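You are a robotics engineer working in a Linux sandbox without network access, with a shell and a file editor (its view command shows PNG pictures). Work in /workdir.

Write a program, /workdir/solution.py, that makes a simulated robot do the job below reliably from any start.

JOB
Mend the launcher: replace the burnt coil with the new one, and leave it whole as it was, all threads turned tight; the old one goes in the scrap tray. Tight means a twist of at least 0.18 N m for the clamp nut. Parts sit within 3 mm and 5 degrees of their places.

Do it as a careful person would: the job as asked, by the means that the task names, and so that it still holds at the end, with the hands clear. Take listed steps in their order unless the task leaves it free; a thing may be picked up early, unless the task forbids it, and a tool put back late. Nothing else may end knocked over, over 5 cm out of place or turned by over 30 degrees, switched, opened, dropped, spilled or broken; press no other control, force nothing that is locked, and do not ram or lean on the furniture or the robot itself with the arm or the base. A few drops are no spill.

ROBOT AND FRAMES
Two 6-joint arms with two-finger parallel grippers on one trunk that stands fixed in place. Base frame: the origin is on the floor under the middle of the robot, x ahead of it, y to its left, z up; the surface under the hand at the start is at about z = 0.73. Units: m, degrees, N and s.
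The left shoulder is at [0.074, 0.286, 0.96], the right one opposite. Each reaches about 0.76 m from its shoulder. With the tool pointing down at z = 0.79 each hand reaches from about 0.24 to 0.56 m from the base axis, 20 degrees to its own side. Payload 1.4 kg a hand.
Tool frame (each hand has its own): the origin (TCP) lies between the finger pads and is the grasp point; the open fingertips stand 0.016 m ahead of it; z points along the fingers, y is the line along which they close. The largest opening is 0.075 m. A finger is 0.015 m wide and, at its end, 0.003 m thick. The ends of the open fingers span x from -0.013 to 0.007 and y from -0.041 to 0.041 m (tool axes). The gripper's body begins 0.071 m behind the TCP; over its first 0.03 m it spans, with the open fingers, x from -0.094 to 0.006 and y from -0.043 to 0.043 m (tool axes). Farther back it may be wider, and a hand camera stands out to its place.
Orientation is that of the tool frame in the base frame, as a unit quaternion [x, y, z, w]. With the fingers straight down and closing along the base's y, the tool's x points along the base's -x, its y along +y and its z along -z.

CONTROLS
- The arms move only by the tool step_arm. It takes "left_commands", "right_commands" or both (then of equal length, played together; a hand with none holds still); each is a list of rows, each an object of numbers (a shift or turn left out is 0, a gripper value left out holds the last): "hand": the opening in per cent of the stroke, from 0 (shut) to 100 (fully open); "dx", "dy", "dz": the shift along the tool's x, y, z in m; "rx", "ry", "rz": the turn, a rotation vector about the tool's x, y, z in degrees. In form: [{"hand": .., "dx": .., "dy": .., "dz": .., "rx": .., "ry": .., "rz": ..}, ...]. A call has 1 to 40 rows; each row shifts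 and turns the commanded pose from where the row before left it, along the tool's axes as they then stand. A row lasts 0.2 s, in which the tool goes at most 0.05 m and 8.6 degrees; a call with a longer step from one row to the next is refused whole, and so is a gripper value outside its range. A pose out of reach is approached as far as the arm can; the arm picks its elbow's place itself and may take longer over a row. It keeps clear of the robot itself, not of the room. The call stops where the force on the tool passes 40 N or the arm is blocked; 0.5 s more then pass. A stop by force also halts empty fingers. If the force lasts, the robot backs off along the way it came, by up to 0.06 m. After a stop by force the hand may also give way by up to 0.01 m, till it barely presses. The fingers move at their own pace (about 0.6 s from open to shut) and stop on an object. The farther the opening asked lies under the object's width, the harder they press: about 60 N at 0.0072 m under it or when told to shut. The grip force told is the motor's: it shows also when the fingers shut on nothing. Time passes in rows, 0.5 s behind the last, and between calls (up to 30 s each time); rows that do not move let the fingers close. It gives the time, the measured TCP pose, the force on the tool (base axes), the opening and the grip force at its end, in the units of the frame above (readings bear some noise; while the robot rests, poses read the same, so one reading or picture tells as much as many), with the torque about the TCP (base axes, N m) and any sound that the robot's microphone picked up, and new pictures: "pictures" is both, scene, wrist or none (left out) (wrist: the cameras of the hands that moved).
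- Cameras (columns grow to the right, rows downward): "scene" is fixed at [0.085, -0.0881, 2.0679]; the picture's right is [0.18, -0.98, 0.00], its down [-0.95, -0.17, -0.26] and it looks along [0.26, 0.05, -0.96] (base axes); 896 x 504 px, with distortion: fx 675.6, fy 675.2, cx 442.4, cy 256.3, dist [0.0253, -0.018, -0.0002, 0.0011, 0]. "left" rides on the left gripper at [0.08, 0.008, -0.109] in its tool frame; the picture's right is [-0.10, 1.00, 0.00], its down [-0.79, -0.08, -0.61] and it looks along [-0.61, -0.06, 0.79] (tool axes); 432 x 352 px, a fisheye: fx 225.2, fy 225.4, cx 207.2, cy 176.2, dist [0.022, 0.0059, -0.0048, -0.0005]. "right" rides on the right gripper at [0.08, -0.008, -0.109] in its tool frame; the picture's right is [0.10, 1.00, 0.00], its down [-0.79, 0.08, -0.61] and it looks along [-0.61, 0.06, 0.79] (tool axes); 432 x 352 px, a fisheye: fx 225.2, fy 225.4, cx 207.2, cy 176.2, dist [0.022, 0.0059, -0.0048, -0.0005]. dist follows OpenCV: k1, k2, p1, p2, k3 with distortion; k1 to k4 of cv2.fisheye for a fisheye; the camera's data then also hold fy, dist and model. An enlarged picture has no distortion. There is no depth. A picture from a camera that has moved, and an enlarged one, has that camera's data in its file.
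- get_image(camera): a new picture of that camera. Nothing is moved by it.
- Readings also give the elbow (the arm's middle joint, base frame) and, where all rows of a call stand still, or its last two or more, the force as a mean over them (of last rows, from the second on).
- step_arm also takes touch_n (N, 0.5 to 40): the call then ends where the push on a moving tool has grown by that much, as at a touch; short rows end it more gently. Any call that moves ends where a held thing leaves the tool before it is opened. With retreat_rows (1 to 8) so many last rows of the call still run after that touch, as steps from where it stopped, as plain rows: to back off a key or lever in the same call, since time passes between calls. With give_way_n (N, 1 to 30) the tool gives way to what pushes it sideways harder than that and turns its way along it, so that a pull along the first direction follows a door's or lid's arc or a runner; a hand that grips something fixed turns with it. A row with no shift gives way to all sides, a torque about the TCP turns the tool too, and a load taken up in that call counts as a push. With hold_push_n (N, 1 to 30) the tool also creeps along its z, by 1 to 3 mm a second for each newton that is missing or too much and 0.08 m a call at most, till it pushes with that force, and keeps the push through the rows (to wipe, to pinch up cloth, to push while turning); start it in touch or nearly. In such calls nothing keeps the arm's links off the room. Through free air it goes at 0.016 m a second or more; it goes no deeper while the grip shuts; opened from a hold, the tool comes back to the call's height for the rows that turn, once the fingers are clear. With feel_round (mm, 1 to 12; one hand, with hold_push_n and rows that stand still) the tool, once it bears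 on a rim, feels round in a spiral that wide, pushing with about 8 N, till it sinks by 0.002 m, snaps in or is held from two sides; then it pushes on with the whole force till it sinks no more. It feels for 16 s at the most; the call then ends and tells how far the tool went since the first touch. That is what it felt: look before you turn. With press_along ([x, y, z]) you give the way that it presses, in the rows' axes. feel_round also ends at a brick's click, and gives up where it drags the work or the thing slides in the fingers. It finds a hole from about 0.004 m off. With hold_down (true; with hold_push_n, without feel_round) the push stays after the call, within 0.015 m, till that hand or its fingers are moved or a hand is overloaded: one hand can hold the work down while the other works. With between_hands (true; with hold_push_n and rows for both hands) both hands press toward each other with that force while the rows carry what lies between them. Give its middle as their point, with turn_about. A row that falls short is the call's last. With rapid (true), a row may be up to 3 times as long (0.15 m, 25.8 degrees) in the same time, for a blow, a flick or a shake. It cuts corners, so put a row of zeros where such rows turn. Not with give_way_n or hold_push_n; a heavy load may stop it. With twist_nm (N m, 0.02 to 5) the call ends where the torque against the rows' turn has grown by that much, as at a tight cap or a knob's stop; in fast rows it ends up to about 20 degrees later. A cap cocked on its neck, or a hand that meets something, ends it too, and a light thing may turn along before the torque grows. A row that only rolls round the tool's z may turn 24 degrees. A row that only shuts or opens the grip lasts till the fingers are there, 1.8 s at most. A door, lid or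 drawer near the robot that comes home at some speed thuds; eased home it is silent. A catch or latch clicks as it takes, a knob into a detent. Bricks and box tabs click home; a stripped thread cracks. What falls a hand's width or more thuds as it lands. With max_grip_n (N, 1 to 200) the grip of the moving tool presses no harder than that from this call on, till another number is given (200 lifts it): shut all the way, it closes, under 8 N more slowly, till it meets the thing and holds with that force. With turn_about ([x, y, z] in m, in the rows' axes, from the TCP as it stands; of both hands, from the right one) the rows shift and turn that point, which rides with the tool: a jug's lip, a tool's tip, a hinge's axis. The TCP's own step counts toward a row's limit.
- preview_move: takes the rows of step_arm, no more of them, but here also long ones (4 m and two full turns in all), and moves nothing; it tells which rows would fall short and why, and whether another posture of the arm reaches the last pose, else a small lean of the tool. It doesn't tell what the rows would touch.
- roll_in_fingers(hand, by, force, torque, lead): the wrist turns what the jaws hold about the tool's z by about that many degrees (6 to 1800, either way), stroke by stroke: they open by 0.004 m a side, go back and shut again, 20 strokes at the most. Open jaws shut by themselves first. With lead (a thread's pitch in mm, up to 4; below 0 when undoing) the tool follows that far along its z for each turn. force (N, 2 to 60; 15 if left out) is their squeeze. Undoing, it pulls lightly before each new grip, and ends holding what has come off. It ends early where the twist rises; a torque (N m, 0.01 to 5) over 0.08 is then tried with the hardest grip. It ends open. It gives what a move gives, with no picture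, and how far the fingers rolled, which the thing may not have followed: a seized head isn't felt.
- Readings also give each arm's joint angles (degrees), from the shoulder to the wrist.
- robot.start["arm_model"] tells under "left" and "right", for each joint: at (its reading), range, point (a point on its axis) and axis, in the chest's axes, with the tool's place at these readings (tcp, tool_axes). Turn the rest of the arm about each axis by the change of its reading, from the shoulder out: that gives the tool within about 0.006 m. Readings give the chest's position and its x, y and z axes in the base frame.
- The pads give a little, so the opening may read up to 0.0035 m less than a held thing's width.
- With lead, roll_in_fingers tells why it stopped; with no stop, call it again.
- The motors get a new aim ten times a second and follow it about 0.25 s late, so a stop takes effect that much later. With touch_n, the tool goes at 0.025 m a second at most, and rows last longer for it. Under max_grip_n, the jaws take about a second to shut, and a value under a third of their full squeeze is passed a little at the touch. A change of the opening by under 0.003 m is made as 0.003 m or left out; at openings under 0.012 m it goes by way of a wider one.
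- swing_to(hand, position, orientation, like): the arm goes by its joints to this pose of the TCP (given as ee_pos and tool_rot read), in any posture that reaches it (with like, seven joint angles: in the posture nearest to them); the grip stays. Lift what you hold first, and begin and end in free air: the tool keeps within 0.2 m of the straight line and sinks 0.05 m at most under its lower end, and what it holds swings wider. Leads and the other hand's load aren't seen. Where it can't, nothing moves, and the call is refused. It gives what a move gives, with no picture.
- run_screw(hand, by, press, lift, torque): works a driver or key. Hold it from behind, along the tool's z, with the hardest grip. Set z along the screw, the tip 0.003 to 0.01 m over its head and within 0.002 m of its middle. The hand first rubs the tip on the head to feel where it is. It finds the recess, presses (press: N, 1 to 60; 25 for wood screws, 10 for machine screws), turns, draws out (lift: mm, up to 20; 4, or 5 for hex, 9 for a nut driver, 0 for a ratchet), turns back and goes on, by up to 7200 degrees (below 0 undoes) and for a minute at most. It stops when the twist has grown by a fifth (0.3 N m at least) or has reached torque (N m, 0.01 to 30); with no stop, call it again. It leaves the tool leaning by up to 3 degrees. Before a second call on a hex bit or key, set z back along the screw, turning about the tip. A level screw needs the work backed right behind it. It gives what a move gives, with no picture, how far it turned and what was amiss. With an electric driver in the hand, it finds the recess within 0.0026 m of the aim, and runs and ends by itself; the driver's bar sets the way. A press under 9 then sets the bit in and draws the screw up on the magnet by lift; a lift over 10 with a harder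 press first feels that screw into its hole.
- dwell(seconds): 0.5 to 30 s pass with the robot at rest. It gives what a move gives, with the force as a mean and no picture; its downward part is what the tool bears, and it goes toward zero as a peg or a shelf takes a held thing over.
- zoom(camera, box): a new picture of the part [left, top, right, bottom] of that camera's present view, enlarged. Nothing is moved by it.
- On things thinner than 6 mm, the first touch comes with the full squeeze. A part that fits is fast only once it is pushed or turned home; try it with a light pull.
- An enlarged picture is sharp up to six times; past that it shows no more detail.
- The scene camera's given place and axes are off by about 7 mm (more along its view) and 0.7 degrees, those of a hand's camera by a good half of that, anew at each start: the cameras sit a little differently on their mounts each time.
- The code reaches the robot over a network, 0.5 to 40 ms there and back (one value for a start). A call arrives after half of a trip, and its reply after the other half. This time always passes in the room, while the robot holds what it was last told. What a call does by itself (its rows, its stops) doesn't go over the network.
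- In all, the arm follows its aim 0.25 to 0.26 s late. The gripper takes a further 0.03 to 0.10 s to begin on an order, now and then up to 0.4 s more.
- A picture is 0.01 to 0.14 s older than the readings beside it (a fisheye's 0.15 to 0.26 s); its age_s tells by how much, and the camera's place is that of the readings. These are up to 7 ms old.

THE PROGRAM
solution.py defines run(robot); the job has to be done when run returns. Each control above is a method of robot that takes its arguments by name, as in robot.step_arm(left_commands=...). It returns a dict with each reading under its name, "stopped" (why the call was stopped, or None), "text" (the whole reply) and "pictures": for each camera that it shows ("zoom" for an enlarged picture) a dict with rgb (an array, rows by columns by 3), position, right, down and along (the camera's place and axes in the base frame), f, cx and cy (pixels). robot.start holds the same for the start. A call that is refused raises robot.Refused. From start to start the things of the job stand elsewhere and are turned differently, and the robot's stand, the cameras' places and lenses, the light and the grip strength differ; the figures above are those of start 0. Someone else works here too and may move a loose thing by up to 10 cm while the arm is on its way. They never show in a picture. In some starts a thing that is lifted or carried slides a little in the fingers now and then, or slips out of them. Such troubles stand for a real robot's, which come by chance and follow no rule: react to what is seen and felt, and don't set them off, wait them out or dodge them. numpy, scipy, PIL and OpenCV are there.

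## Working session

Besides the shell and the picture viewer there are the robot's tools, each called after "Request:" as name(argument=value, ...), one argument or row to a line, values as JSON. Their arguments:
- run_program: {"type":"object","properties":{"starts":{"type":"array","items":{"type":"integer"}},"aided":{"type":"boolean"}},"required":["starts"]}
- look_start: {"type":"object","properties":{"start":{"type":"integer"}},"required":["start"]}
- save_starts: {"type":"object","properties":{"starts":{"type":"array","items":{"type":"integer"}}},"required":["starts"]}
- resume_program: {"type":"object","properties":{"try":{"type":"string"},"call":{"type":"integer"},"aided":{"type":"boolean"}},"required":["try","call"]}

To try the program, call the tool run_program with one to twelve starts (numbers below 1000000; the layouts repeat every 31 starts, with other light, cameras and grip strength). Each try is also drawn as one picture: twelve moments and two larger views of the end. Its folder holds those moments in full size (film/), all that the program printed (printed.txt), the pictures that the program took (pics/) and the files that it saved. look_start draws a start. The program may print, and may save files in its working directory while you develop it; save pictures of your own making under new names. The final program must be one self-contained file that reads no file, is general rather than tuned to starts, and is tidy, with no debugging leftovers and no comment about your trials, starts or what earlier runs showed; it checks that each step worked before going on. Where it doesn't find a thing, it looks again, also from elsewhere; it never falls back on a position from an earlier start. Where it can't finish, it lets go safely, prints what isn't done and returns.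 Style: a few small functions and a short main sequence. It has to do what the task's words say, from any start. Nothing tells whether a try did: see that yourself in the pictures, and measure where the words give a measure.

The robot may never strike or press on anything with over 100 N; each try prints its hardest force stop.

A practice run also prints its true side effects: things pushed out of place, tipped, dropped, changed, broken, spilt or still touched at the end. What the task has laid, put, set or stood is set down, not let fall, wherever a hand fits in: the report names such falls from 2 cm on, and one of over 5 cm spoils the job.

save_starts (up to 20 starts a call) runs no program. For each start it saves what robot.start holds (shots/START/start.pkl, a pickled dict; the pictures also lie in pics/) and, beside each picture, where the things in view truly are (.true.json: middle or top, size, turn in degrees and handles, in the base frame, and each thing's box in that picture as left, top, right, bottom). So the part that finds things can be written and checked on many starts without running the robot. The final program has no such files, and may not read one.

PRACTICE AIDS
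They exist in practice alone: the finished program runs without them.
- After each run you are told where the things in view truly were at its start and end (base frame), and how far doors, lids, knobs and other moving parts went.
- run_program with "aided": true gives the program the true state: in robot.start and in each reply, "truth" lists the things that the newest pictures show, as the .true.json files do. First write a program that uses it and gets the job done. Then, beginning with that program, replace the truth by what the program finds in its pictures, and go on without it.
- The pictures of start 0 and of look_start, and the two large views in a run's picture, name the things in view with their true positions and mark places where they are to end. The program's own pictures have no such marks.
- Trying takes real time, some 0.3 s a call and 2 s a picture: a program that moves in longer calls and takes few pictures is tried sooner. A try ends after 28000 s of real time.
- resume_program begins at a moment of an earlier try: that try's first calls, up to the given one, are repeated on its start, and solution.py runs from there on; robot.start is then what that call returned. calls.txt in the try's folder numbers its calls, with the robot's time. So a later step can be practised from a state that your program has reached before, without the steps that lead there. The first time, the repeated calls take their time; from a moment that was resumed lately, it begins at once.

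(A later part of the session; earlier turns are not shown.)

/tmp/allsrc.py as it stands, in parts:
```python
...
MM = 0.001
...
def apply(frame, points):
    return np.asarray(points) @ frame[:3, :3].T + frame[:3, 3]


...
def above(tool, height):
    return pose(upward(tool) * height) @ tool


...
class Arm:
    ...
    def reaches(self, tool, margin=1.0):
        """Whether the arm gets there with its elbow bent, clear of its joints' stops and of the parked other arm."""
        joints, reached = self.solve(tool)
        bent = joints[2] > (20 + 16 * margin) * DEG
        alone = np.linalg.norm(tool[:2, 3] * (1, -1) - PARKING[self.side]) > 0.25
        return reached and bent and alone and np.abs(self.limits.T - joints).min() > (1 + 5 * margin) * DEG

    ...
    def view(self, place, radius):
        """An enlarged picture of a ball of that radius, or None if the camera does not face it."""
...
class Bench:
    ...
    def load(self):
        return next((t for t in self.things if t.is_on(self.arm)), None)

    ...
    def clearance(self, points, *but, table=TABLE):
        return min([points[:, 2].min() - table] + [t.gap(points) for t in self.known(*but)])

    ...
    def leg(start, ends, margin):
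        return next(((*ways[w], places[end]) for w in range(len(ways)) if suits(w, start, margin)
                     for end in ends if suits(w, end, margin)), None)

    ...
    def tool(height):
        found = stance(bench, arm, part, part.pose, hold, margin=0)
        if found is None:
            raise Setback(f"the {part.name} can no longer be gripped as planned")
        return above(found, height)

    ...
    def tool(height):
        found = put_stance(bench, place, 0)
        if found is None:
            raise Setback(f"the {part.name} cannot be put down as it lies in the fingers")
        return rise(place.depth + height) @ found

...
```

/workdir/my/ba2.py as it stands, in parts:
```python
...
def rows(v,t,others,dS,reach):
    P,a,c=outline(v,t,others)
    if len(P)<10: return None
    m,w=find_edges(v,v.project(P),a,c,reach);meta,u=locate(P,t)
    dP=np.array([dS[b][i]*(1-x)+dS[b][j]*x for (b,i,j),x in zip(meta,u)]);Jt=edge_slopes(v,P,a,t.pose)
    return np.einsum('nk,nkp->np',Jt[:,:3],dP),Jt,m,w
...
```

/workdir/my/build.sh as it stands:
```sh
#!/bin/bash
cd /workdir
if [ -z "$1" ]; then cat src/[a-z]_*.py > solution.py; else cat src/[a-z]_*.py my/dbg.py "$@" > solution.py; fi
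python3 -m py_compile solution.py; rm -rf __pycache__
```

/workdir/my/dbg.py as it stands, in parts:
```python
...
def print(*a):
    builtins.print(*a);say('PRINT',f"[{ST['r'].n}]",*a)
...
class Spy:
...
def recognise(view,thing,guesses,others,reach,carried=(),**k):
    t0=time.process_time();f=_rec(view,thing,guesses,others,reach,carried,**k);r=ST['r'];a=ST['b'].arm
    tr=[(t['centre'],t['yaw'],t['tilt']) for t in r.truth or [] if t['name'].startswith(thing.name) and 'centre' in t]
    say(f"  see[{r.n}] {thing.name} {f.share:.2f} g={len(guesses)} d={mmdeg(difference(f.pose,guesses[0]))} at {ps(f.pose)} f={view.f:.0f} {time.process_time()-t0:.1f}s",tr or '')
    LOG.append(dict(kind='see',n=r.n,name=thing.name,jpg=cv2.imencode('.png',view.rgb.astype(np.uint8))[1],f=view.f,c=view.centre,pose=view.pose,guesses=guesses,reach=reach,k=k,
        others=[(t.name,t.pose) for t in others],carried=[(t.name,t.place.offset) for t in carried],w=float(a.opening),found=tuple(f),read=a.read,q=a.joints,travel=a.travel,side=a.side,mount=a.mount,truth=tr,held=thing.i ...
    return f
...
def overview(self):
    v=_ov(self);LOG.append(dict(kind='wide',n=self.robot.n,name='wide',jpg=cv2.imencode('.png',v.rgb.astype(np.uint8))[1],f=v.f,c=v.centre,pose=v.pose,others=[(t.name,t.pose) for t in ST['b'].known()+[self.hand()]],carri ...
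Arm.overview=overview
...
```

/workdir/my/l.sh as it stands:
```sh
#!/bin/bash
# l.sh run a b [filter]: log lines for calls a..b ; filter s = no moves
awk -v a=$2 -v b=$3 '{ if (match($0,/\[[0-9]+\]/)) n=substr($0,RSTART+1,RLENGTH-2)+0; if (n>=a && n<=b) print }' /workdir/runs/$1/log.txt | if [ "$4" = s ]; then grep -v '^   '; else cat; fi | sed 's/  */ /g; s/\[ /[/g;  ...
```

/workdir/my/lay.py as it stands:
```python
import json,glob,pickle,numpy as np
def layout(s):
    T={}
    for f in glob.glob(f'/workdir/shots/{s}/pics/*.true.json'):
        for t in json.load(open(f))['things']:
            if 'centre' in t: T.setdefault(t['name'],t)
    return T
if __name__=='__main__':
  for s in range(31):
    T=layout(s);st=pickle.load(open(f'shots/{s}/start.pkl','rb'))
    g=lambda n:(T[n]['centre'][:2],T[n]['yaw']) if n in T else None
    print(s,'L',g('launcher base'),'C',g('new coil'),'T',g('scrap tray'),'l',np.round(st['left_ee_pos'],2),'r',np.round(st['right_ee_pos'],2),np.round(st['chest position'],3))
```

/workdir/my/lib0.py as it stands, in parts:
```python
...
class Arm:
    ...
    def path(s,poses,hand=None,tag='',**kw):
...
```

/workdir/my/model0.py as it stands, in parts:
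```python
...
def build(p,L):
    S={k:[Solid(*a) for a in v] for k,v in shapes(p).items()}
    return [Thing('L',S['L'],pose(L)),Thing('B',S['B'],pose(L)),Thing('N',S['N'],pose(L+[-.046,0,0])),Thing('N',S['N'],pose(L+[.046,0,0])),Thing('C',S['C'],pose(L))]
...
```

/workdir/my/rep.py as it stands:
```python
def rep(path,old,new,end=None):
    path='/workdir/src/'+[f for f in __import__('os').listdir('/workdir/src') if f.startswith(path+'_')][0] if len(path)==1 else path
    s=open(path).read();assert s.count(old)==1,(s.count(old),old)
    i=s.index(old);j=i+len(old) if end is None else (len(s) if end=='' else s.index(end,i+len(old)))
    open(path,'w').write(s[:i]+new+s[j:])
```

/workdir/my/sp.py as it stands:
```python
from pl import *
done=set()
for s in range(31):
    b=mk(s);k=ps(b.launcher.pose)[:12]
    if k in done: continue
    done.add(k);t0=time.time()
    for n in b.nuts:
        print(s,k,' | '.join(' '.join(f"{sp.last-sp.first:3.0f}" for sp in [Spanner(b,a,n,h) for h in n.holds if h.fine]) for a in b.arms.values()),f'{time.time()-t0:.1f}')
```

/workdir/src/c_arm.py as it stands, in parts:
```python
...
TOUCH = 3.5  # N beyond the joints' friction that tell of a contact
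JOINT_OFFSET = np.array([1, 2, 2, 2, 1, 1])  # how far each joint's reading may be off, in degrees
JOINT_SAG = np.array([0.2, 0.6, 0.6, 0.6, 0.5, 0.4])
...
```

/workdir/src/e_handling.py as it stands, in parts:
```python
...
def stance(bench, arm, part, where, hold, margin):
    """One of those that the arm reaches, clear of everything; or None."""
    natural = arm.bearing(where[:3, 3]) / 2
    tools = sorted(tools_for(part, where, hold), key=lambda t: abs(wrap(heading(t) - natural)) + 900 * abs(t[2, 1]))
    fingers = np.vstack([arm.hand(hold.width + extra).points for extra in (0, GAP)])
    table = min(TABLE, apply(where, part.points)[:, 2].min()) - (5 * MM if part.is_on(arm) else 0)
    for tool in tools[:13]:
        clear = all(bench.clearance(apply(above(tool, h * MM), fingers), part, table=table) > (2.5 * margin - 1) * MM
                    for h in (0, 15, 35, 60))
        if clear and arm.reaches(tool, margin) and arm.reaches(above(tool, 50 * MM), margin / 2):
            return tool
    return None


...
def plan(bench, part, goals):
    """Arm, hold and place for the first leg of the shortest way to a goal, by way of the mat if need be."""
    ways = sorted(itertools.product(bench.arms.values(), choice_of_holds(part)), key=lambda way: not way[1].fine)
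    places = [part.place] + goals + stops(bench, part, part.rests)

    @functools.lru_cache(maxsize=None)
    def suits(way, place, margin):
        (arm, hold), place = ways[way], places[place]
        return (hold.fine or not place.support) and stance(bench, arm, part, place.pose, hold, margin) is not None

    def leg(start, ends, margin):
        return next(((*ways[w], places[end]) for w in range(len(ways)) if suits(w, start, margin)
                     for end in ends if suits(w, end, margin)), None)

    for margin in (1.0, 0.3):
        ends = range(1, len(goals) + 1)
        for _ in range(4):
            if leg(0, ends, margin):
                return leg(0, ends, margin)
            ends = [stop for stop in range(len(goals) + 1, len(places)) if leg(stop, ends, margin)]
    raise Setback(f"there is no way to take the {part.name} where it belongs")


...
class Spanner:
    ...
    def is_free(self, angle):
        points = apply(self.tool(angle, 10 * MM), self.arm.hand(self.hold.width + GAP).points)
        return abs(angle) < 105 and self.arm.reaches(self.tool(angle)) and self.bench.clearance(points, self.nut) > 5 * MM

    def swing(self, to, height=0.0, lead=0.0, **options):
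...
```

View /workdir/my/a.jpg

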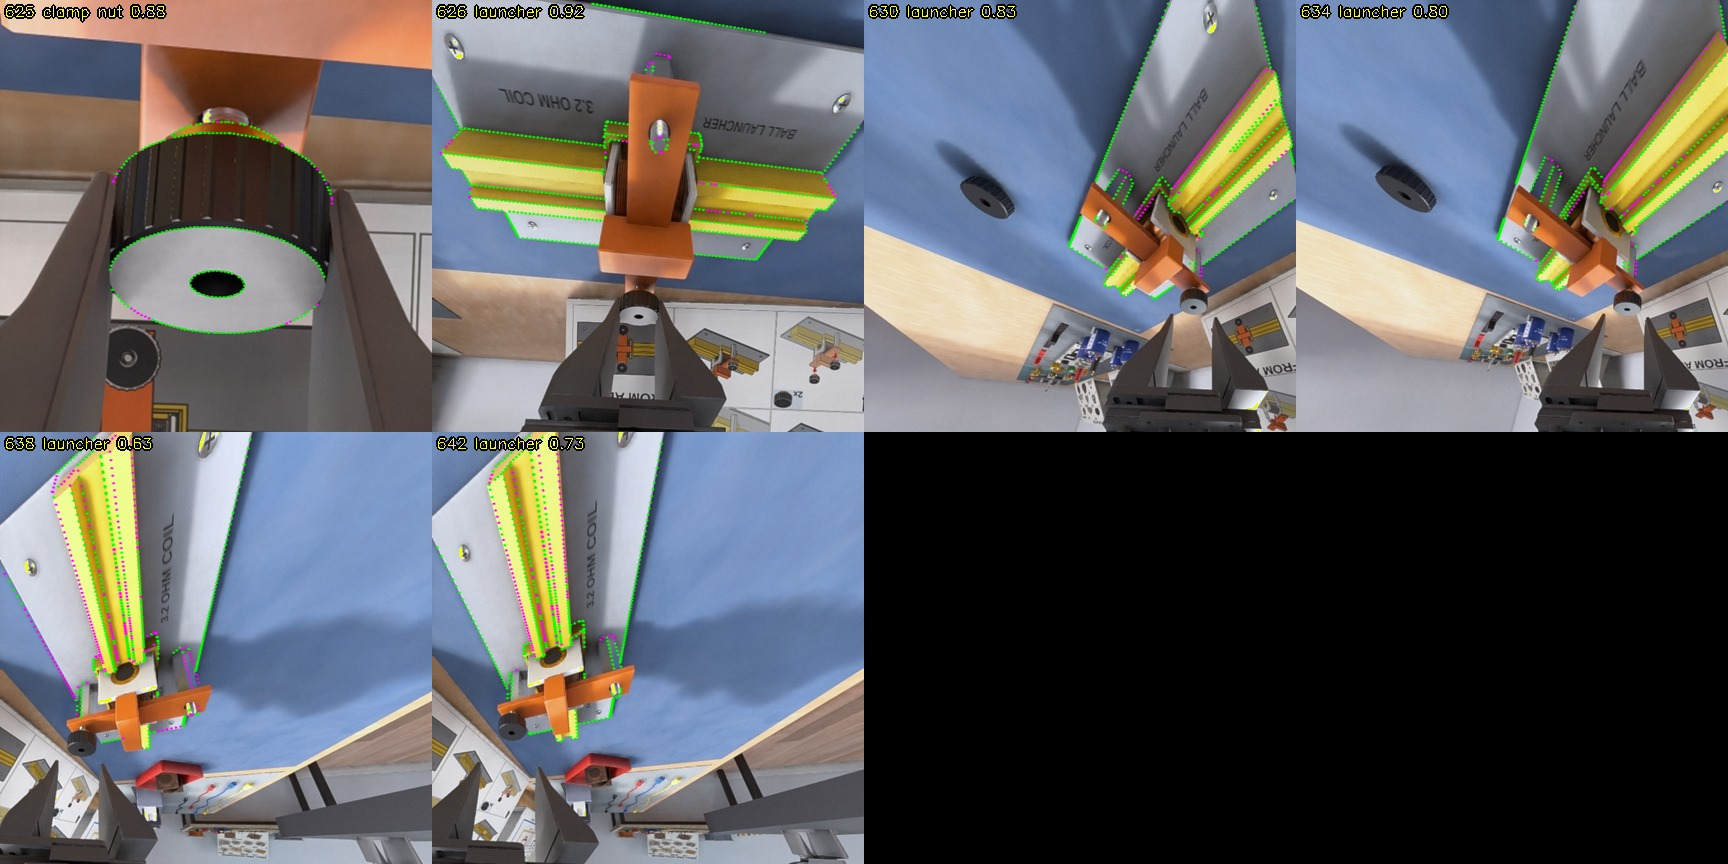

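```bash
cd /workdir/my; python3 - <<'E'
import sys;sys.path.insert(0,'/workdir/my')
from rep import rep
rep('e','''        return abs(angle) < 105 and self.arm.reaches(self.tool(angle)) and self.bench.clearance(points, self.nut) > 5 * MM
''','''        return (abs(angle) < 105 and self.arm.reaches(self.tool(angle), AMPLE)
                and self.bench.clearance(points, self.nut) > 5 * MM)
''')
rep('c','''JOINT_OFFSET = np''','''AMPLE = 1.75  # margin of reach within which a moving arm keeps closely to its path
JOINT_OFFSET = np''')
rep('e','''    for margin in (1.0, 0.3):
        ends = range(1, len(goals) + 1)
        for _ in range(4):
            if leg(0, ends, margin):
                return leg(0, ends, margin)
            ends = [stop for stop in range(len(goals) + 1, len(places)) if leg(stop, ends, margin)]
''','''    for margin, detours in [(AMPLE, 0), *itertools.product((1.0, 0.3), range(4))]:
        ends = range(1, len(goals) + 1)
        for _ in range(detours):
            ends = [stop for stop in range(len(goals) + 1, len(places)) if leg(stop, ends, margin)]
        if leg(0, ends, margin):
            return leg(0, ends, margin)
''')
rep('e','''        clear = all(bench.clearance(apply(above(tool, h * MM), fingers), part, table=table) > (2.5 * margin - 1) * MM
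                    for h in (0, 15, 35, 60))
''','''        clear = all(bench.clearance(apply(above(tool, height * MM), fingers), part, table=table)
                    > min(2.5 * margin - 1, 1.5) * MM for height in (0, 15, 35, 60))
''')
rep('/workdir/my/dbg.py',"cv2.imencode('.png',view.rgb.astype","cv2.imencode('.png',view.rgb.clip(0,255).astype")
rep('/workdir/my/dbg.py',"cv2.imencode('.png',v.rgb.astype","cv2.imencode('.png',v.rgb.clip(0,255).astype")
E
python3 sp.py > /tmp/o2 & python3 pl.py | sed 's/ h-0//g' | cut -c1-140; wait; cat /tmp/o2
```

```text
0 (0.46,-0.17) r0>(0.34,-0.20) | r0>(0.34,-0.14) | r0>(0.39,-0.35) | r2>G | l0>(0.34,0.00) r0>G | r0>G | r0>G | r0>G 9s
1 (0.51,-0.07) r0>(0.39,-0.10) | r0>(0.39,-0.16) | r0>(0.44,-0.25) | r0>G | r0>G | r0>G | r0>G | r0>G 1s
2 (0.46,-0.17) r0>(0.34,-0.20) | r0>(0.34,-0.26) | r0>(0.39,-0.35) | r0>G | r0>G | r0>G | r0>G | r0>G 1s
3 (0.51,-0.17) r0>(0.40,-0.17) | r0>(0.38,-0.11) | r0>(0.44,-0.35) | r2>G | r0>G | r0>G | r0>G | r0>G 1s
4 (0.46,-0.02) r0>(0.34,-0.05) | r0>(0.34,0.01) | r0>(0.39,-0.20) | r0>G | l0>G | r0>G | r0>G | r0>G 1s
5 (0.56,-0.22) r0>(0.44,-0.30) | r0>(0.45,-0.16) | r0>(0.49,-0.40) | r2>G | r0>G | r0>G | r0>G | r0>G 1s
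6 (0.51,-0.17) r0>(0.38,-0.13) | r0>(0.38,-0.27) | r0>(0.44,-0.35) | r0>G | r0>G | r0>G | r0>G | r0>G 1s
7 (0.46,-0.12) r0>(0.35,-0.19) | r0>(0.34,-0.25) | r0>(0.39,-0.31) | r0>G | r0>G | r0>G | r0>G | r0>G 1s
8 (0.51,-0.07) r0>(0.39,-0.10) | r0>(0.39,-0.16) | r0>(0.44,-0.25) | r0>G | r2>G | r0>G | r0>G | r0>G 1s
9 (0.46,-0.17) r0>(0.34,-0.20) | r0>(0.34,-0.14) | r0>(0.39,-0.35) | r0>G | r0>G | r0>G | r0>G | r0>G 1s
10 (0.46,-0.07) r0>(0.34,-0.10) | r0>(0.34,-0.16) | r0>(0.39,-0.25) | r4>G | r3>G | r0>G | r0>G | r0>G 2s
11 (0.51,-0.22) r0>(0.39,-0.25) | r0>(0.39,-0.31) | r0>(0.44,-0.40) | r0>G | r0>G | r0>G | r0>G | r0>G 1s
12 (0.51,-0.22) r0>(0.39,-0.25) | r0>(0.39,-0.31) | r0>(0.44,-0.40) | r0>G | r0>G | r0>G | r0>G | r0>G 1s
13 (0.46,-0.12) r0>(0.34,-0.15) | r0>(0.34,-0.21) | r0>(0.39,-0.30) | r0>G | r0>G | r0>G | r0>G | r0>G 1s
14 (0.46,-0.12) r0>(0.34,-0.15) | r0>(0.34,-0.21) | r0>(0.39,-0.30) | r4>G | r0>G | r0>G | r0>G | r0>G 2s
15 (0.51,-0.07) r0>(0.40,-0.12) | r0>(0.39,-0.18) | r0>(0.44,-0.25) | r0>G | l5>(0.35,0.11) r0>G | r0>G | r0>G | r0>G 7s
16 (0.46,-0.12) r0>(0.34,-0.15) | r0>(0.34,-0.21) | r0>(0.39,-0.30) | r4>G | r0>G | r0>G | r0>G | r0>G 2s
17 (0.46,-0.22) r0>(0.34,-0.25) | r0>(0.34,-0.31) | r0>(0.39,-0.40) | r0>G | r0>G | r0>G | r0>G | r0>G 1s
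18 (0.46,-0.22) r0>(0.34,-0.25) | r0>(0.34,-0.31) | r0>(0.39,-0.40) | r0>G | r0>G | r0>G | r0>G | r0>G 1s
19 (0.46,-0.07) r0>(0.34,-0.10) | r0>(0.34,-0.16) | r0>(0.39,-0.25) | r0>G | l0>G | r0>G | r0>G | r0>G 1s
20 (0.51,-0.17) r0>(0.39,-0.20) | r0>(0.39,-0.14) | r0>(0.44,-0.35) | r0>G | r3>G | r0>G | r0>G | r0>G 1s
21 (0.46,-0.07) r0>(0.34,-0.10) | r0>(0.34,-0.16) | r0>(0.39,-0.25) | r0>G | r0>G | r0>G | r0>G | r0>G 1s
22 (0.51,-0.17) r0>(0.39,-0.20) | r0>(0.39,-0.14) | r0>(0.44,-0.35) | r0>G | r0>G | r0>G | r0>G | r0>G 1s
23 (0.51,-0.22) r0>(0.39,-0.25) | r0>(0.39,-0.31) | r0>(0.44,-0.40) | r0>G | r3>G | r0>G | r0>G | r0>G 1s
24 (0.46,-0.02) r0>(0.34,-0.05) | r0>(0.34,0.01) | r0>(0.39,-0.20) | r4>G | r2>G | r0>G | r0>G | r0>G 2s
25 (0.51,-0.17) r0>(0.39,-0.20) | r0>(0.39,-0.14) | r0>(0.44,-0.35) | r0>G | r0>G | r0>G | r0>G | r0>G 1s
26 (0.46,-0.12) r0>(0.34,-0.15) | r0>(0.34,-0.21) | r0>(0.39,-0.30) | r0>G | r0>G | r0>G | r0>G | r0>G 1s
27 (0.51,-0.07) r0>(0.39,-0.10) | r0>(0.39,-0.16) | r0>(0.44,-0.25) | r4>G | l2>G | r0>G | r0>G | r0>G 2s
28 (0.46,-0.12) r0>(0.34,-0.15) | r0>(0.34,-0.21) | r0>(0.39,-0.30) | r0>G | r0>G | r0>G | r0>G | r0>G 1s
29 (0.46,-0.12) r0>(0.34,-0.19) | r0>(0.34,-0.25) | r0>(0.39,-0.31) | r0>G | r0>G | r0>G | r0>G | r0>G 1s
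30 (0.46,-0.12) r0>(0.34,-0.21) | r0>(0.35,-0.07) | r0>(0.39,-0.30) | r0>G | r0>G | r0>G | r0>G | r0>G 1s
0 (0.46,-0.17) 180 180 175 180 170 180 |   0   0  60   0  90   0 0.7
0 (0.46,-0.17) 185 185 180 185 175   0 |   0   0   0   0   0   0 1.3
1 (0.51,-0.07) 175 175 170 175 165   0 |  90   0 120   0 125   0 0.7
1 (0.51,-0.07)  90   0 120   0 130   0 |   0   0   0   0  50   0 1.0
3 (0.51,-0.17) 185 185 180 185 175 185 |   0   0   0   0  50   0 0.7
3 (0.51,-0.17) 150 120 160   0 160   0 |   0   0   0   0   0   0 1.1
4 (0.46,-0.02) 165 165 160 165 155   0 | 160 160 155 160 150   0 0.9
4 (0.46,-0.02) 130   0 140   0 145   0 |  90   0 120   0 130   0 1.4
5 (0.56,-0.22) 195 195 190 195 180   0 |   0   0   0   0   0   0 0.6
5 (0.56,-0.22)  80   0 110   0 130   0 |   0   0   0   0   0   0 0.9
7 (0.46,-0.12) 175 175 170 175 165 175 |  90   0 115   0 120   0 0.8
7 (0.46,-0.12) 180 180 175 180 170   0 |   0   0   0   0  60   0 1.4
10 (0.46,-0.07) 170 170 165 170 160 170 | 130 115 135   0 135   0 0.9
10 (0.46,-0.07) 160 165 160   0 160   0 |   0   0  80   0 100   0 1.4
11 (0.51,-0.22) 190 190 185 190 180 190 |   0   0   0   0   0   0 0.7
11 (0.51,-0.22) 170 180 170   0 170   0 |   0   0   0   0   0   0 1.2
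17 (0.46,-0.22) 190 190 185 190 180 190 |   0   0   0   0  30   0 0.7
17 (0.46,-0.22) 190 190 185 190 180   0 |   0   0   0   0   0   0 1.3
```

```bash
cd /workdir; cat > my/drop.py <<'E'

# ---- practice: open the fingers on the way, to exercise the recovery
_ga=Spy.__getattr__
def _getattr(s,k):
    call=_ga(s,k)
    if k!='step_arm': return call
    def step(**a):
        b=ST.get('b');rows=a.get('right_commands') or a.get('left_commands')
        if 'rng' not in ST: ST['rng']=np.random.default_rng(int(s.start['pictures']['right']['rgb'].sum()));ST['done']=set()
        key=(ST.get('step'),)
        if b and b.load and len(rows)>=7 and key not in ST['done']:
            ST['done'].add(key)
            if ST['rng'].random()<.5:
                i=int(ST['rng'].integers(1,min(len(rows)-3,12)));rows[i]['hand']=min(100.,float(b.arm.opening+.014)/.00075);rows+=[{},{}];rows[min(i+4,len(rows)-1)]['hand']=0;del rows[40:]
                print('DROP',b.load.name,i,len(rows))
        return call(**a)
    return step
Spy.__getattr__=_getattr
_persist=persist
def persist(bench,step,*t):
    ST['step']=ST.get('step',0)+1;return _persist(bench,step,*t)
E
my/build.sh my/drop.py
```

```text
(no output)
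```

Request:
run_program(
  starts=[63,64,65,66,67,68,69,71],
  aided=true,
)

```text
start 63: the program ran to its end; ended at 2075 s after 1366 calls; force stops 0; side effects: none; picture: runs/026_start63/film.png
truly, at the start (base frame, m): new coil middle [0.381, 0.135, 0.755], turned 156.0 degrees; clamp bridge middle [0.51, -0.07, 0.802], turned -90.0 degrees; clamp nut middle [0.464, -0.07, 0.804], turned -90.0 degrees; clamp nut middle [0.556, -0.07, 0.804], turned -90.0 degrees; burnt coil middle [0.51, -0.07, 0.765], turned -90.0 degrees; scrap tray top [0.326, 0.023, 0.736], turned -174.0 degrees; scrap tray middle [0.326, 0.023, 0.746], turned -174.0 degrees; launcher base middle [0.51, -0.07, 0.768], turned -90.0 degrees; blue plug middle [0.292, 0.349, 0.738], turned 179.0 degrees; red plug middle [0.335, 0.364, 0.738], turned 179.0 degrees; yellow plug middle [0.251, 0.367, 0.738], turned 1.0 degrees; can capacitor middle [0.562, -0.403, 0.767], turned -120.0 degrees; can capacitor middle [0.562, -0.479, 0.767], turned -65.0 degrees; can capacitor middle [0.648, -0.407, 0.767], turned -50.0 degrees; black bus bar middle [0.49, -0.55, 0.745], turned 89.0 degrees
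truly, at the end (base frame, m): new coil middle [0.509, -0.07, 0.765], turned 90.0 degrees; clamp bridge middle [0.51, -0.07, 0.802], turned -90.0 degrees; clamp nut middle [0.463, -0.071, 0.804], turned -162.0 degrees; clamp nut middle [0.555, -0.071, 0.804], turned 178.0 degrees; burnt coil middle [0.326, 0.028, 0.759], turned -46.0 degrees; scrap tray top [0.326, 0.025, 0.736], turned -173.0 degrees; yellow plug middle [0.251, 0.367, 0.738], turned 1.0 degrees; blue plug middle [0.292, 0.349, 0.738], turned 179.0 degrees; red plug middle [0.335, 0.364, 0.738], turned 179.0 degrees; black plug middle [0.38, 0.509, 0.738], turned 1.0 degrees; black bus bar middle [0.49, -0.55, 0.745], turned 89.0 degrees; can capacitor middle [0.562, -0.403, 0.767], turned -120.0 degrees; can capacitor middle [0.562, -0.479, 0.767], turned -65.0 degrees
DROP clamp bridge 9 23
Trying again: the clamp bridge is not seen in the fingers.
DROP burnt coil 8 21
Trying again: the burnt coil is not seen in the fingers.
Trying again: the burnt coil does not lie in the scrap tray.
DROP clamp bridge 6 22
Trying again: the clamp bridge is not seen in the fingers.
DROP clamp nut 4 30
Trying again: the clamp nut is not seen in the fingers.
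Trying again: the launcher is not where it was.
Trying again: the launcher is not where it was.
Trying again: the launcher is not where it was.
Trying again: the launcher is not where it was.
Trying again: the launcher is not where it was.
DROP clamp nut 2 16
Trying again: the clamp nut is not seen in the fingers.
The launcher is mended.

start 64: the program ran to its end; ended at 1092 s after 783 calls; force stops 0; side effects: none; picture: runs/026_start64/film.png
truly, at the start (base frame, m): new coil middle [0.318, -0.108, 0.755], turned 47.0 degrees; clamp bridge middle [0.46, -0.17, 0.802], turned -90.0 degrees; clamp nut middle [0.414, -0.17, 0.804], turned -90.0 degrees; clamp nut middle [0.506, -0.17, 0.804], turned -90.0 degrees; burnt coil middle [0.46, -0.17, 0.765], turned -90.0 degrees; scrap tray top [0.404, 0.078, 0.736], turned -70.0 degrees; scrap tray middle [0.404, 0.078, 0.746], turned -70.0 degrees; launcher base middle [0.46, -0.17, 0.768], turned -90.0 degrees; blue plug middle [0.242, 0.249, 0.738], turned 179.0 degrees; red plug middle [0.285, 0.264, 0.738], turned 179.0 degrees; yellow plug middle [0.201, 0.267, 0.738], turned 1.0 degrees; can capacitor middle [0.512, -0.503, 0.767], turned -120.0 degrees; can capacitor middle [0.512, -0.579, 0.767], turned -65.0 degrees; can capacitor middle [0.598, -0.507, 0.767], turned -50.0 degrees; black bus bar middle [0.44, -0.65, 0.745], turned 89.0 degrees; black plug middle [0.33, 0.409, 0.738], turned 1.0 degrees
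truly, at the end (base frame, m): new coil middle [0.318, -0.108, 0.755], turned 47.0 degrees; clamp bridge middle [0.46, -0.171, 0.802], turned -90.0 degrees; clamp nut middle [0.34, -0.199, 0.741], turned -10.0 degrees; clamp nut middle [0.34, -0.257, 0.745], turned 179.0 degrees; burnt coil middle [0.46, -0.17, 0.765], turned -90.0 degrees; scrap tray top [0.404, 0.078, 0.736], turned -70.0 degrees; black plug middle [0.33, 0.409, 0.738], turned 1.0 degrees; red plug middle [0.285, 0.264, 0.738], turned 179.0 degrees; yellow plug middle [0.201, 0.267, 0.738], turned 1.0 degrees; blue plug middle [0.242, 0.249, 0.738], turned 179.0 degrees; can capacitor middle [0.512, -0.503, 0.767], turned -120.0 degrees; black bus bar middle [0.44, -0.65, 0.745], turned 89.0 degrees; can capacitor middle [0.512, -0.579, 0.767], turned -65.0 degrees; launcher base middle [0.46, -0.17, 0.768], turned -90.0 degrees; can capacitor middle [0.598, -0.507, 0.767], turned -50.0 degrees; scrap tray middle [0.404, 0.078, 0.746], turned -70.0 degrees
DROP clamp nut 6 34
Trying again: the clamp nut is not seen in the fingers.
Trying again: the clamp nut is not seen in the fingers.
Trying again: the clamp nut is not seen in the fingers.
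Trying again: the clamp nut is not seen in the fingers.
Trying again: the clamp nut is not seen in the fingers.
Trying again: the clamp nut is not seen in the fingers.
Trying again: the clamp nut is not where it was.
Trying again: the clamp nut is not where it was.
Stopped: it failed eight times. Not done: take off the far clamp nut; take off the clamp bridge; put the burnt coil in the scrap tray; seat the new coil; put the clamp bridge back; screw on the far clamp nut; screw on the near clamp nut; tighten the near clamp nut; tighten the far clamp nut.

start 65: the program ran to its end; ended at 469 s after 316 calls; force stops 0; side effects: none; picture: runs/026_start65/film.png
truly, at the start (base frame, m): new coil middle [0.369, -0.238, 0.755], turned -44.0 degrees; clamp bridge middle [0.51, -0.17, 0.802], turned -90.0 degrees; clamp nut middle [0.464, -0.17, 0.804], turned -90.0 degrees; clamp nut middle [0.556, -0.17, 0.804], turned -90.0 degrees; burnt coil middle [0.51, -0.17, 0.765], turned -90.0 degrees; scrap tray top [0.526, 0.087, 0.736], turned -85.0 degrees; launcher base middle [0.51, -0.17, 0.768], turned -90.0 degrees; blue plug middle [0.292, 0.249, 0.738], turned 179.0 degrees; yellow plug middle [0.251, 0.267, 0.738], turned 1.0 degrees; scrap tray middle [0.526, 0.087, 0.746], turned -85.0 degrees; red plug middle [0.335, 0.264, 0.738], turned 179.0 degrees; can capacitor middle [0.562, -0.503, 0.767], turned -120.0 degrees
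truly, at the end (base frame, m): new coil middle [0.369, -0.238, 0.755], turned -44.0 degrees; clamp bridge middle [0.503, -0.165, 0.802], turned -94.0 degrees; clamp nut middle [0.403, -0.164, 0.741], turned 105.0 degrees; clamp nut middle [0.549, -0.168, 0.804], turned -94.0 degrees; burnt coil middle [0.503, -0.165, 0.765], turned -94.0 degrees; scrap tray top [0.526, 0.087, 0.736], turned -85.0 degrees; black plug middle [0.38, 0.409, 0.738], turned 1.0 degrees; yellow plug middle [0.251, 0.267, 0.738], turned 1.0 degrees; blue plug middle [0.292, 0.249, 0.738], turned 179.0 degrees; red plug middle [0.335, 0.264, 0.738], turned 179.0 degrees; can capacitor middle [0.562, -0.503, 0.767], turned -120.0 degrees; black bus bar middle [0.49, -0.65, 0.745], turned 89.0 degrees; can capacitor middle [0.562, -0.579, 0.767], turned -65.0 degrees; launcher base middle [0.503, -0.165, 0.768], turned -94.0 degrees
DROP clamp nut 3 25
Trying again: the clamp nut is not seen in the fingers.
Trying again: the clamp nut is not seen in the fingers.
Trying again: the clamp nut is not where it was.
Trying again: the clamp nut is not where it was.
Trying again: the clamp nut is not where it was.
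Trying again: the clamp nut is not where it was.
Trying again: the clamp nut is not where it was.
Trying again: the clamp nut is not where it was.
Stopped: it failed eight times. Not done: take off the near clamp nut; take off the far clamp nut; take off the clamp bridge; put the burnt coil in the scrap tray; seat the new coil; put the clamp bridge back; screw on the far clamp nut; screw on the near clamp nut; tighten the near clamp nut; tighten the far clamp nut.

start 66: the program ran to its end; ended at 992 s after 504 calls; force stops 0; side effects: none; picture: runs/026_start66/film.png
truly, at the start (base frame, m): new coil middle [0.423, 0.151, 0.755], turned -139.0 degrees; clamp bridge middle [0.46, -0.02, 0.802], turned -90.0 degrees; clamp nut middle [0.414, -0.02, 0.804], turned -90.0 degrees; clamp nut middle [0.506, -0.02, 0.804], turned -90.0 degrees; burnt coil middle [0.46, -0.02, 0.765], turned -90.0 degrees; scrap tray top [0.281, 0.11, 0.736], turned -142.0 degrees; scrap tray middle [0.281, 0.11, 0.746], turned -142.0 degrees; launcher base middle [0.46, -0.02, 0.768], turned -90.0 degrees; blue plug middle [0.242, 0.399, 0.738], turned 179.0 degrees; red plug middle [0.285, 0.414, 0.738], turned 179.0 degrees; yellow plug middle [0.201, 0.417, 0.738], turned 1.0 degrees; can capacitor middle [0.512, -0.353, 0.767], turned -120.0 degrees; leaflet middle [0.714, 0.085, 0.863], turned -90.0 degrees; can capacitor middle [0.598, -0.357, 0.767], turned -50.0 degrees; can capacitor middle [0.512, -0.429, 0.767], turned -65.0 degrees
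truly, at the end (base frame, m): new coil middle [0.423, 0.151, 0.755], turned -139.0 degrees; clamp bridge middle [0.459, -0.02, 0.802], turned -90.0 degrees; clamp nut middle [0.333, 0.012, 0.741], turned -38.0 degrees; clamp nut middle [0.505, -0.02, 0.804], turned -90.0 degrees; burnt coil middle [0.459, -0.02, 0.765], turned -90.0 degrees; scrap tray top [0.281, 0.11, 0.736], turned -142.0 degrees; blue plug middle [0.242, 0.399, 0.738], turned 179.0 degrees; red plug middle [0.285, 0.414, 0.738], turned 179.0 degrees; yellow plug middle [0.201, 0.417, 0.738], turned 1.0 degrees; black plug middle [0.33, 0.559, 0.738], turned 1.0 degrees; black bus bar middle [0.44, -0.5, 0.745], turned 89.0 degrees; can capacitor middle [0.512, -0.429, 0.767], turned -65.0 degrees; can capacitor middle [0.512, -0.353, 0.767], turned -120.0 degrees; scrap tray middle [0.281, 0.11, 0.746], turned -142.0 degrees; can capacitor middle [0.597, -0.427, 0.767], turned -102.0 degrees; can capacitor middle [0.598, -0.357, 0.767], turned -50.0 degrees
DROP clamp nut 10 22
Trying again: the clamp nut is not seen in the fingers.
Trying again: the clamp nut is not where it was.
Trying again: the clamp nut can no longer be gripped as planned.
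Trying again: the clamp nut can no longer be gripped as planned.
Trying again: the clamp nut is not where it was.
Trying again: the clamp nut can no longer be gripped as planned.
Trying again: the clamp nut can no longer be gripped as planned.
Trying again: the clamp nut can no longer be gripped as planned.
Stopped: it failed eight times. Not done: take off the near clamp nut; take off the far clamp nut; take off the clamp bridge; put the burnt coil in the scrap tray; seat the new coil; put the clamp bridge back; screw on the far clamp nut; screw on the near clamp nut; tighten the near clamp nut; tighten the far clamp nut.

start 67: the program ran to its end; ended at 1902 s after 1336 calls; force stops 0; side effects: none; picture: runs/026_start67/film.png
truly, at the start (base frame, m): new coil middle [0.407, -0.228, 0.755], turned -103.0 degrees; clamp bridge middle [0.56, -0.22, 0.802], turned -90.0 degrees; clamp nut middle [0.514, -0.22, 0.804], turned -90.0 degrees; clamp nut middle [0.606, -0.22, 0.804], turned -90.0 degrees; burnt coil middle [0.56, -0.22, 0.765], turned -90.0 degrees; scrap tray top [0.513, 0.073, 0.736], turned -123.0 degrees; blue plug middle [0.342, 0.199, 0.738], turned 179.0 degrees; yellow plug middle [0.301, 0.217, 0.738], turned 1.0 degrees; red plug middle [0.385, 0.214, 0.738], turned 179.0 degrees; scrap tray middle [0.513, 0.073, 0.746], turned -123.0 degrees; launcher base middle [0.56, -0.22, 0.768], turned -90.0 degrees; black plug middle [0.43, 0.359, 0.738], turned 1.0 degrees
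truly, at the end (base frame, m): new coil middle [0.56, -0.22, 0.765], turned -90.0 degrees; clamp bridge middle [0.561, -0.22, 0.802], turned -90.0 degrees; clamp nut middle [0.514, -0.22, 0.804], turned -109.0 degrees; clamp nut middle [0.606, -0.22, 0.804], turned -149.0 degrees; burnt coil middle [0.515, 0.074, 0.759], turned -71.0 degrees; scrap tray top [0.513, 0.073, 0.736], turned -123.0 degrees; black plug middle [0.43, 0.359, 0.738], turned 1.0 degrees; yellow plug middle [0.301, 0.217, 0.738], turned 1.0 degrees; blue plug middle [0.342, 0.199, 0.738], turned 179.0 degrees; red plug middle [0.385, 0.214, 0.738], turned 179.0 degrees; launcher base middle [0.56, -0.22, 0.768], turned -90.0 degrees; can capacitor middle [0.612, -0.553, 0.767], turned -120.0 degrees
DROP clamp bridge 11 18
Trying again: the clamp bridge is not seen in the fingers.
Trying again: the new coil is not where it was.
Trying again: the new coil did not go down into its place.
Trying again: the new coil did not go down into its place.
Trying again: the new coil did not go down into its place.
Trying again: the new coil did not go down into its place.
DROP clamp nut 5 25
Trying again: the clamp nut is not seen in the fingers.
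The launcher is mended.

start 68: the program ran to its end; ended at 916 s after 411 calls; force stops 0; side effects: none; picture: runs/026_start68/film.png
truly, at the start (base frame, m): new coil middle [0.4, -0.201, 0.755], turned -40.0 degrees; clamp bridge middle [0.51, -0.17, 0.802], turned -90.0 degrees; clamp nut middle [0.464, -0.17, 0.804], turned -90.0 degrees; clamp nut middle [0.556, -0.17, 0.804], turned -90.0 degrees; burnt coil middle [0.51, -0.17, 0.765], turned -90.0 degrees; scrap tray top [0.325, 0.001, 0.736], turned -147.0 degrees; scrap tray middle [0.325, 0.001, 0.746], turned -147.0 degrees; launcher base middle [0.51, -0.17, 0.768], turned -90.0 degrees; blue plug middle [0.292, 0.249, 0.738], turned 179.0 degrees; yellow plug middle [0.251, 0.267, 0.738], turned 1.0 degrees; red plug middle [0.335, 0.264, 0.738], turned 179.0 degrees; can capacitor middle [0.562, -0.503, 0.767], turned -120.0 degrees; can capacitor middle [0.562, -0.579, 0.767], turned -65.0 degrees; black bus bar middle [0.49, -0.65, 0.745], turned 89.0 degrees; can capacitor middle [0.648, -0.507, 0.767], turned -50.0 degrees
truly, at the end (base frame, m): new coil middle [0.4, -0.201, 0.755], turned -40.0 degrees; clamp bridge middle [0.51, -0.17, 0.802], turned -90.0 degrees; clamp nut middle [0.383, -0.127, 0.741], turned 54.0 degrees; clamp nut middle [0.647, -0.282, 0.744], turned 172.0 degrees; burnt coil middle [0.51, -0.17, 0.765], turned -90.0 degrees; scrap tray top [0.325, 0.001, 0.736], turned -147.0 degrees; black plug middle [0.38, 0.409, 0.738], turned 1.0 degrees; yellow plug middle [0.251, 0.267, 0.738], turned 1.0 degrees; blue plug middle [0.292, 0.249, 0.738], turned 179.0 degrees; red plug middle [0.335, 0.264, 0.738], turned 179.0 degrees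; can capacitor middle [0.562, -0.503, 0.767], turned -120.0 degrees; black bus bar middle [0.49, -0.65, 0.745], turned 89.0 degrees; can capacitor middle [0.562, -0.579, 0.767], turned -65.0 degrees; launcher base middle [0.51, -0.17, 0.768], turned -90.0 degrees
DROP clamp nut 4 38
Trying again: the clamp nut is not seen in the fingers.
Trying again: the fingers met something on their way to the clamp nut.
Trying again: the fingers met something on their way to the clamp nut.
Trying again: the fingers met something on their way to the clamp nut.
Trying again: the fingers met something on their way to the clamp nut.
Trying again: the fingers met something on their way to the clamp nut.
Trying again: the fingers met something on their way to the clamp nut.
Trying again: the fingers met something on their way to the clamp nut.
Stopped: it failed eight times. Not done: take off the far clamp nut; take off the clamp bridge; put the burnt coil in the scrap tray; seat the new coil; put the clamp bridge back; screw on the far clamp nut; screw on the near clamp nut; tighten the near clamp nut; tighten the far clamp nut.

start 69: the program ran to its end; ended at 520 s after 198 calls; force stops 0; side effects: none; picture: runs/026_start69/film.png
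truly, at the start (base frame, m): new coil middle [0.326, -0.119, 0.755], turned 5.0 degrees; clamp bridge middle [0.46, -0.12, 0.802], turned -90.0 degrees; clamp nut middle [0.414, -0.12, 0.804], turned -90.0 degrees; clamp nut middle [0.506, -0.12, 0.804], turned -90.0 degrees; burnt coil middle [0.46, -0.12, 0.765], turned -90.0 degrees; scrap tray top [0.364, 0.088, 0.736], turned 23.0 degrees; scrap tray middle [0.364, 0.088, 0.746], turned 23.0 degrees; launcher base middle [0.46, -0.12, 0.768], turned -90.0 degrees; blue plug middle [0.242, 0.299, 0.738], turned 179.0 degrees; red plug middle [0.285, 0.314, 0.738], turned 179.0 degrees; yellow plug middle [0.201, 0.317, 0.738], turned 1.0 degrees; can capacitor middle [0.512, -0.453, 0.767], turned -120.0 degrees; can capacitor middle [0.598, -0.457, 0.767], turned -50.0 degrees; can capacitor middle [0.512, -0.529, 0.767], turned -65.0 degrees; leaflet middle [0.747, -0.098, 0.863], turned -89.0 degrees; black plug middle [0.33, 0.459, 0.738], turned 1.0 degrees
truly, at the end (base frame, m): new coil middle [0.326, -0.119, 0.755], turned 5.0 degrees; clamp bridge middle [0.46, -0.12, 0.802], turned -90.0 degrees; clamp nut middle [0.366, -0.132, 0.745], turned -13.0 degrees; clamp nut middle [0.506, -0.12, 0.804], turned -90.0 degrees; burnt coil middle [0.46, -0.12, 0.765], turned -90.0 degrees; scrap tray top [0.364, 0.088, 0.736], turned 23.0 degrees; black plug middle [0.33, 0.459, 0.738], turned 1.0 degrees; red plug middle [0.285, 0.314, 0.738], turned 179.0 degrees; yellow plug middle [0.201, 0.317, 0.738], turned 1.0 degrees; blue plug middle [0.242, 0.299, 0.738], turned 179.0 degrees; can capacitor middle [0.512, -0.453, 0.767], turned -120.0 degrees; black bus bar middle [0.44, -0.6, 0.745], turned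 89.0 degrees; can capacitor middle [0.512, -0.529, 0.767], turned -65.0 degrees; can capacitor middle [0.598, -0.457, 0.767], turned -50.0 degrees; scrap tray middle [0.364, 0.088, 0.746], turned 23.0 degrees; can capacitor middle [0.597, -0.527, 0.767], turned -102.0 degrees
DROP clamp nut 2 24
Trying again: the clamp nut is not seen in the fingers.
Trying again: there is no way to take the clamp nut where it belongs.
Trying again: there is no way to take the clamp nut where it belongs.
Trying again: there is no way to take the clamp nut where it belongs.
Trying again: there is no way to take the clamp nut where it belongs.
Trying again: there is no way to take the clamp nut where it belongs.
Trying again: there is no way to take the clamp nut where it belongs.
Trying again: there is no way to take the clamp nut where it belongs.
Stopped: it failed eight times. Not done: take off the near clamp nut; take off the far clamp nut; take off the clamp bridge; put the burnt coil in the scrap tray; seat the new coil; put the clamp bridge back; screw on the far clamp nut; screw on the near clamp nut; tighten the near clamp nut; tighten the far clamp nut.

start 71: the program ran to its end; ended at 419 s after 278 calls; force stops 0; side effects: none; picture: runs/026_start71/film.png
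truly, at the start (base frame, m): new coil middle [0.326, -0.029, 0.755], turned 60.0 degrees; clamp bridge middle [0.46, -0.17, 0.802], turned -90.0 degrees; clamp nut middle [0.414, -0.17, 0.804], turned -90.0 degrees; clamp nut middle [0.506, -0.17, 0.804], turned -90.0 degrees; burnt coil middle [0.46, -0.17, 0.765], turned -90.0 degrees; scrap tray top [0.439, 0.069, 0.736], turned -78.0 degrees; scrap tray middle [0.439, 0.069, 0.746], turned -78.0 degrees; blue plug middle [0.242, 0.249, 0.738], turned 179.0 degrees; red plug middle [0.285, 0.264, 0.738], turned 179.0 degrees; launcher base middle [0.46, -0.17, 0.768], turned -90.0 degrees; yellow plug middle [0.201, 0.267, 0.738], turned 1.0 degrees; can capacitor middle [0.512, -0.503, 0.767], turned -120.0 degrees; black plug middle [0.33, 0.409, 0.738], turned 1.0 degrees
truly, at the end (base frame, m): new coil middle [0.326, -0.029, 0.755], turned 60.0 degrees; clamp bridge middle [0.46, -0.17, 0.802], turned -90.0 degrees; clamp nut middle [0.339, -0.198, 0.746], turned 179.0 degrees; clamp nut middle [0.506, -0.17, 0.804], turned -90.0 degrees; burnt coil middle [0.46, -0.17, 0.765], turned -90.0 degrees; scrap tray top [0.439, 0.069, 0.736], turned -78.0 degrees; black plug middle [0.33, 0.409, 0.738], turned 1.0 degrees; red plug middle [0.285, 0.264, 0.738], turned 179.0 degrees; yellow plug middle [0.201, 0.267, 0.738], turned 1.0 degrees; blue plug middle [0.242, 0.249, 0.738], turned 179.0 degrees; can capacitor middle [0.512, -0.503, 0.767], turned -120.0 degrees; black bus bar middle [0.44, -0.65, 0.745], turned 89.0 degrees; can capacitor middle [0.512, -0.579, 0.767], turned -65.0 degrees; launcher base middle [0.46, -0.17, 0.768], turned -90.0 degrees; can capacitor middle [0.598, -0.507,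 0.767], turned -50.0 degrees; can capacitor middle [0.597, -0.577, 0.767], turned -102.0 degrees
DROP clamp nut 7 23
Trying again: the clamp nut is not seen in the fingers.
Trying again: the clamp nut is not where it was.
Trying again: the clamp nut is not where it was.
Trying again: the clamp nut is not where it was.
Trying again: the clamp nut is not where it was.
Trying again: the clamp nut is not where it was.
Trying again: the clamp nut is not where it was.
Trying again: the clamp nut is not where it was.
Stopped: it failed eight times. Not done: take off the near clamp nut; take off the far clamp nut; take off the clamp bridge; put the burnt coil in the scrap tray; seat the new coil; put the clamp bridge back; screw on the far clamp nut; screw on the near clamp nut; tighten the near clamp nut; tighten the far clamp nut.
```

```bash
cd /workdir
cat > my/t.sh <<'E'
#!/bin/bash
# terse log without moves: t.sh run a b
W=400 /workdir/my/l.sh $1 $2 $3 s | sed 's/ d=\[[^]]*\]//; s/ f=[0-9]* [0-9.]*s//; /see.*launcher/s/ at .*//; s/, (\[[^]]*0.804\], [^)]*)//; s/(\[[^]]*0.804\], [^)]*), //; s/clamp //; s/Trying again: //' | cut -c1-${W:-150}
E
chmod +x my/t.sh; my/t.sh 026_start71 120 200; python3 my/v.py 026_start71 125-175
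```

```text
 see[123] nut 0.16 g=5 at [350.2 -188.9 39.9] h=-91 tilt=20.0 [([0.28, -0.169, 0.746], 83.0, 90)]
PRINT [123] the nut is not seen in the fingers.
back_off[123]
 see[127] nut 0.10 g=1 at [355.6 -209.3 22.3] h=-90 tilt=1.5 [([0.28, -0.169, 0.746], 83.0, 90)]
 see[131] launcher 0.96 g=1
 see[132] nut 0.00 g=1 at [341.1 -198.1 9.] h=-90 tilt=0.0 [([0.28, -0.169, 0.746], 83.0, 90)]
 wide[133] f=169
 see[134] nut 0.70 g=26 at [280.1 -170.6 16.4] h=175 tilt=89.4 [([0.28, -0.169, 0.746], 83.0, 90)]
 see[135] nut 0.71 g=1 at [280.2 -170.6 16.2] h=-5 tilt=89.3 [([0.28, -0.169, 0.746], 83.0, 90)]
plan[135] nut 
 -> right hold 19 [342. -198. 14.] h=-90 tilt=90.0 17.5s
approach[135] nut 
 see[140] nut 0.76 g=1 at [277.4 -170.8 15.5] h=-5 tilt=89.1 [([0.28, -0.169, 0.746], 83.0, 90)]
 see[143] nut 0.86 g=1 at [277.4 -170.4 15.7] h=-5 tilt=89.4 [([0.28, -0.169, 0.746], 83.0, 90)]
grasp[148] nut 
bring[159] [342. -198. 14.] h=-90 tilt=90.0
 see[163] nut 0.90 g=5 at [340.4 -198.1 40.3] h=90 tilt=90.7 [([0.34, -0.197, 0.771], 179.0, 91)]
 wide[164] f=169
release[180] [342. -198. 14.] h=-90 tilt=90.0
 see[188] nut 0.83 g=1 at [339.6 -199.9 15.9] h=-90 tilt=89.8 [([0.339, -0.198, 0.746], 179.0, 90)]
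plan[188] nut 
 -> right hold 22 [342. -198. 9.] h=-0 tilt=0.0 0.3s
approach[188] nut 
 see[193] nut 0.71 g=1 at [341. -198.8 14.] h=90 tilt=90.5 [([0.339, -0.198, 0.746], 179.0, 90)]
 see[196] nut 0.55 g=1 at [341.4 -199.4 13.9] h=89 tilt=86.6 [([0.339, -0.198, 0.746], 179.0, 90)]
PRINT [196] the nut is not where it was.
back_off[196]
 see[200] nut 0.62 g=1 at [341.2 -198.7 14.3] h=89 tilt=86.8 [([0.339, -0.198, 0.746], 179.0, 90)]
10
```

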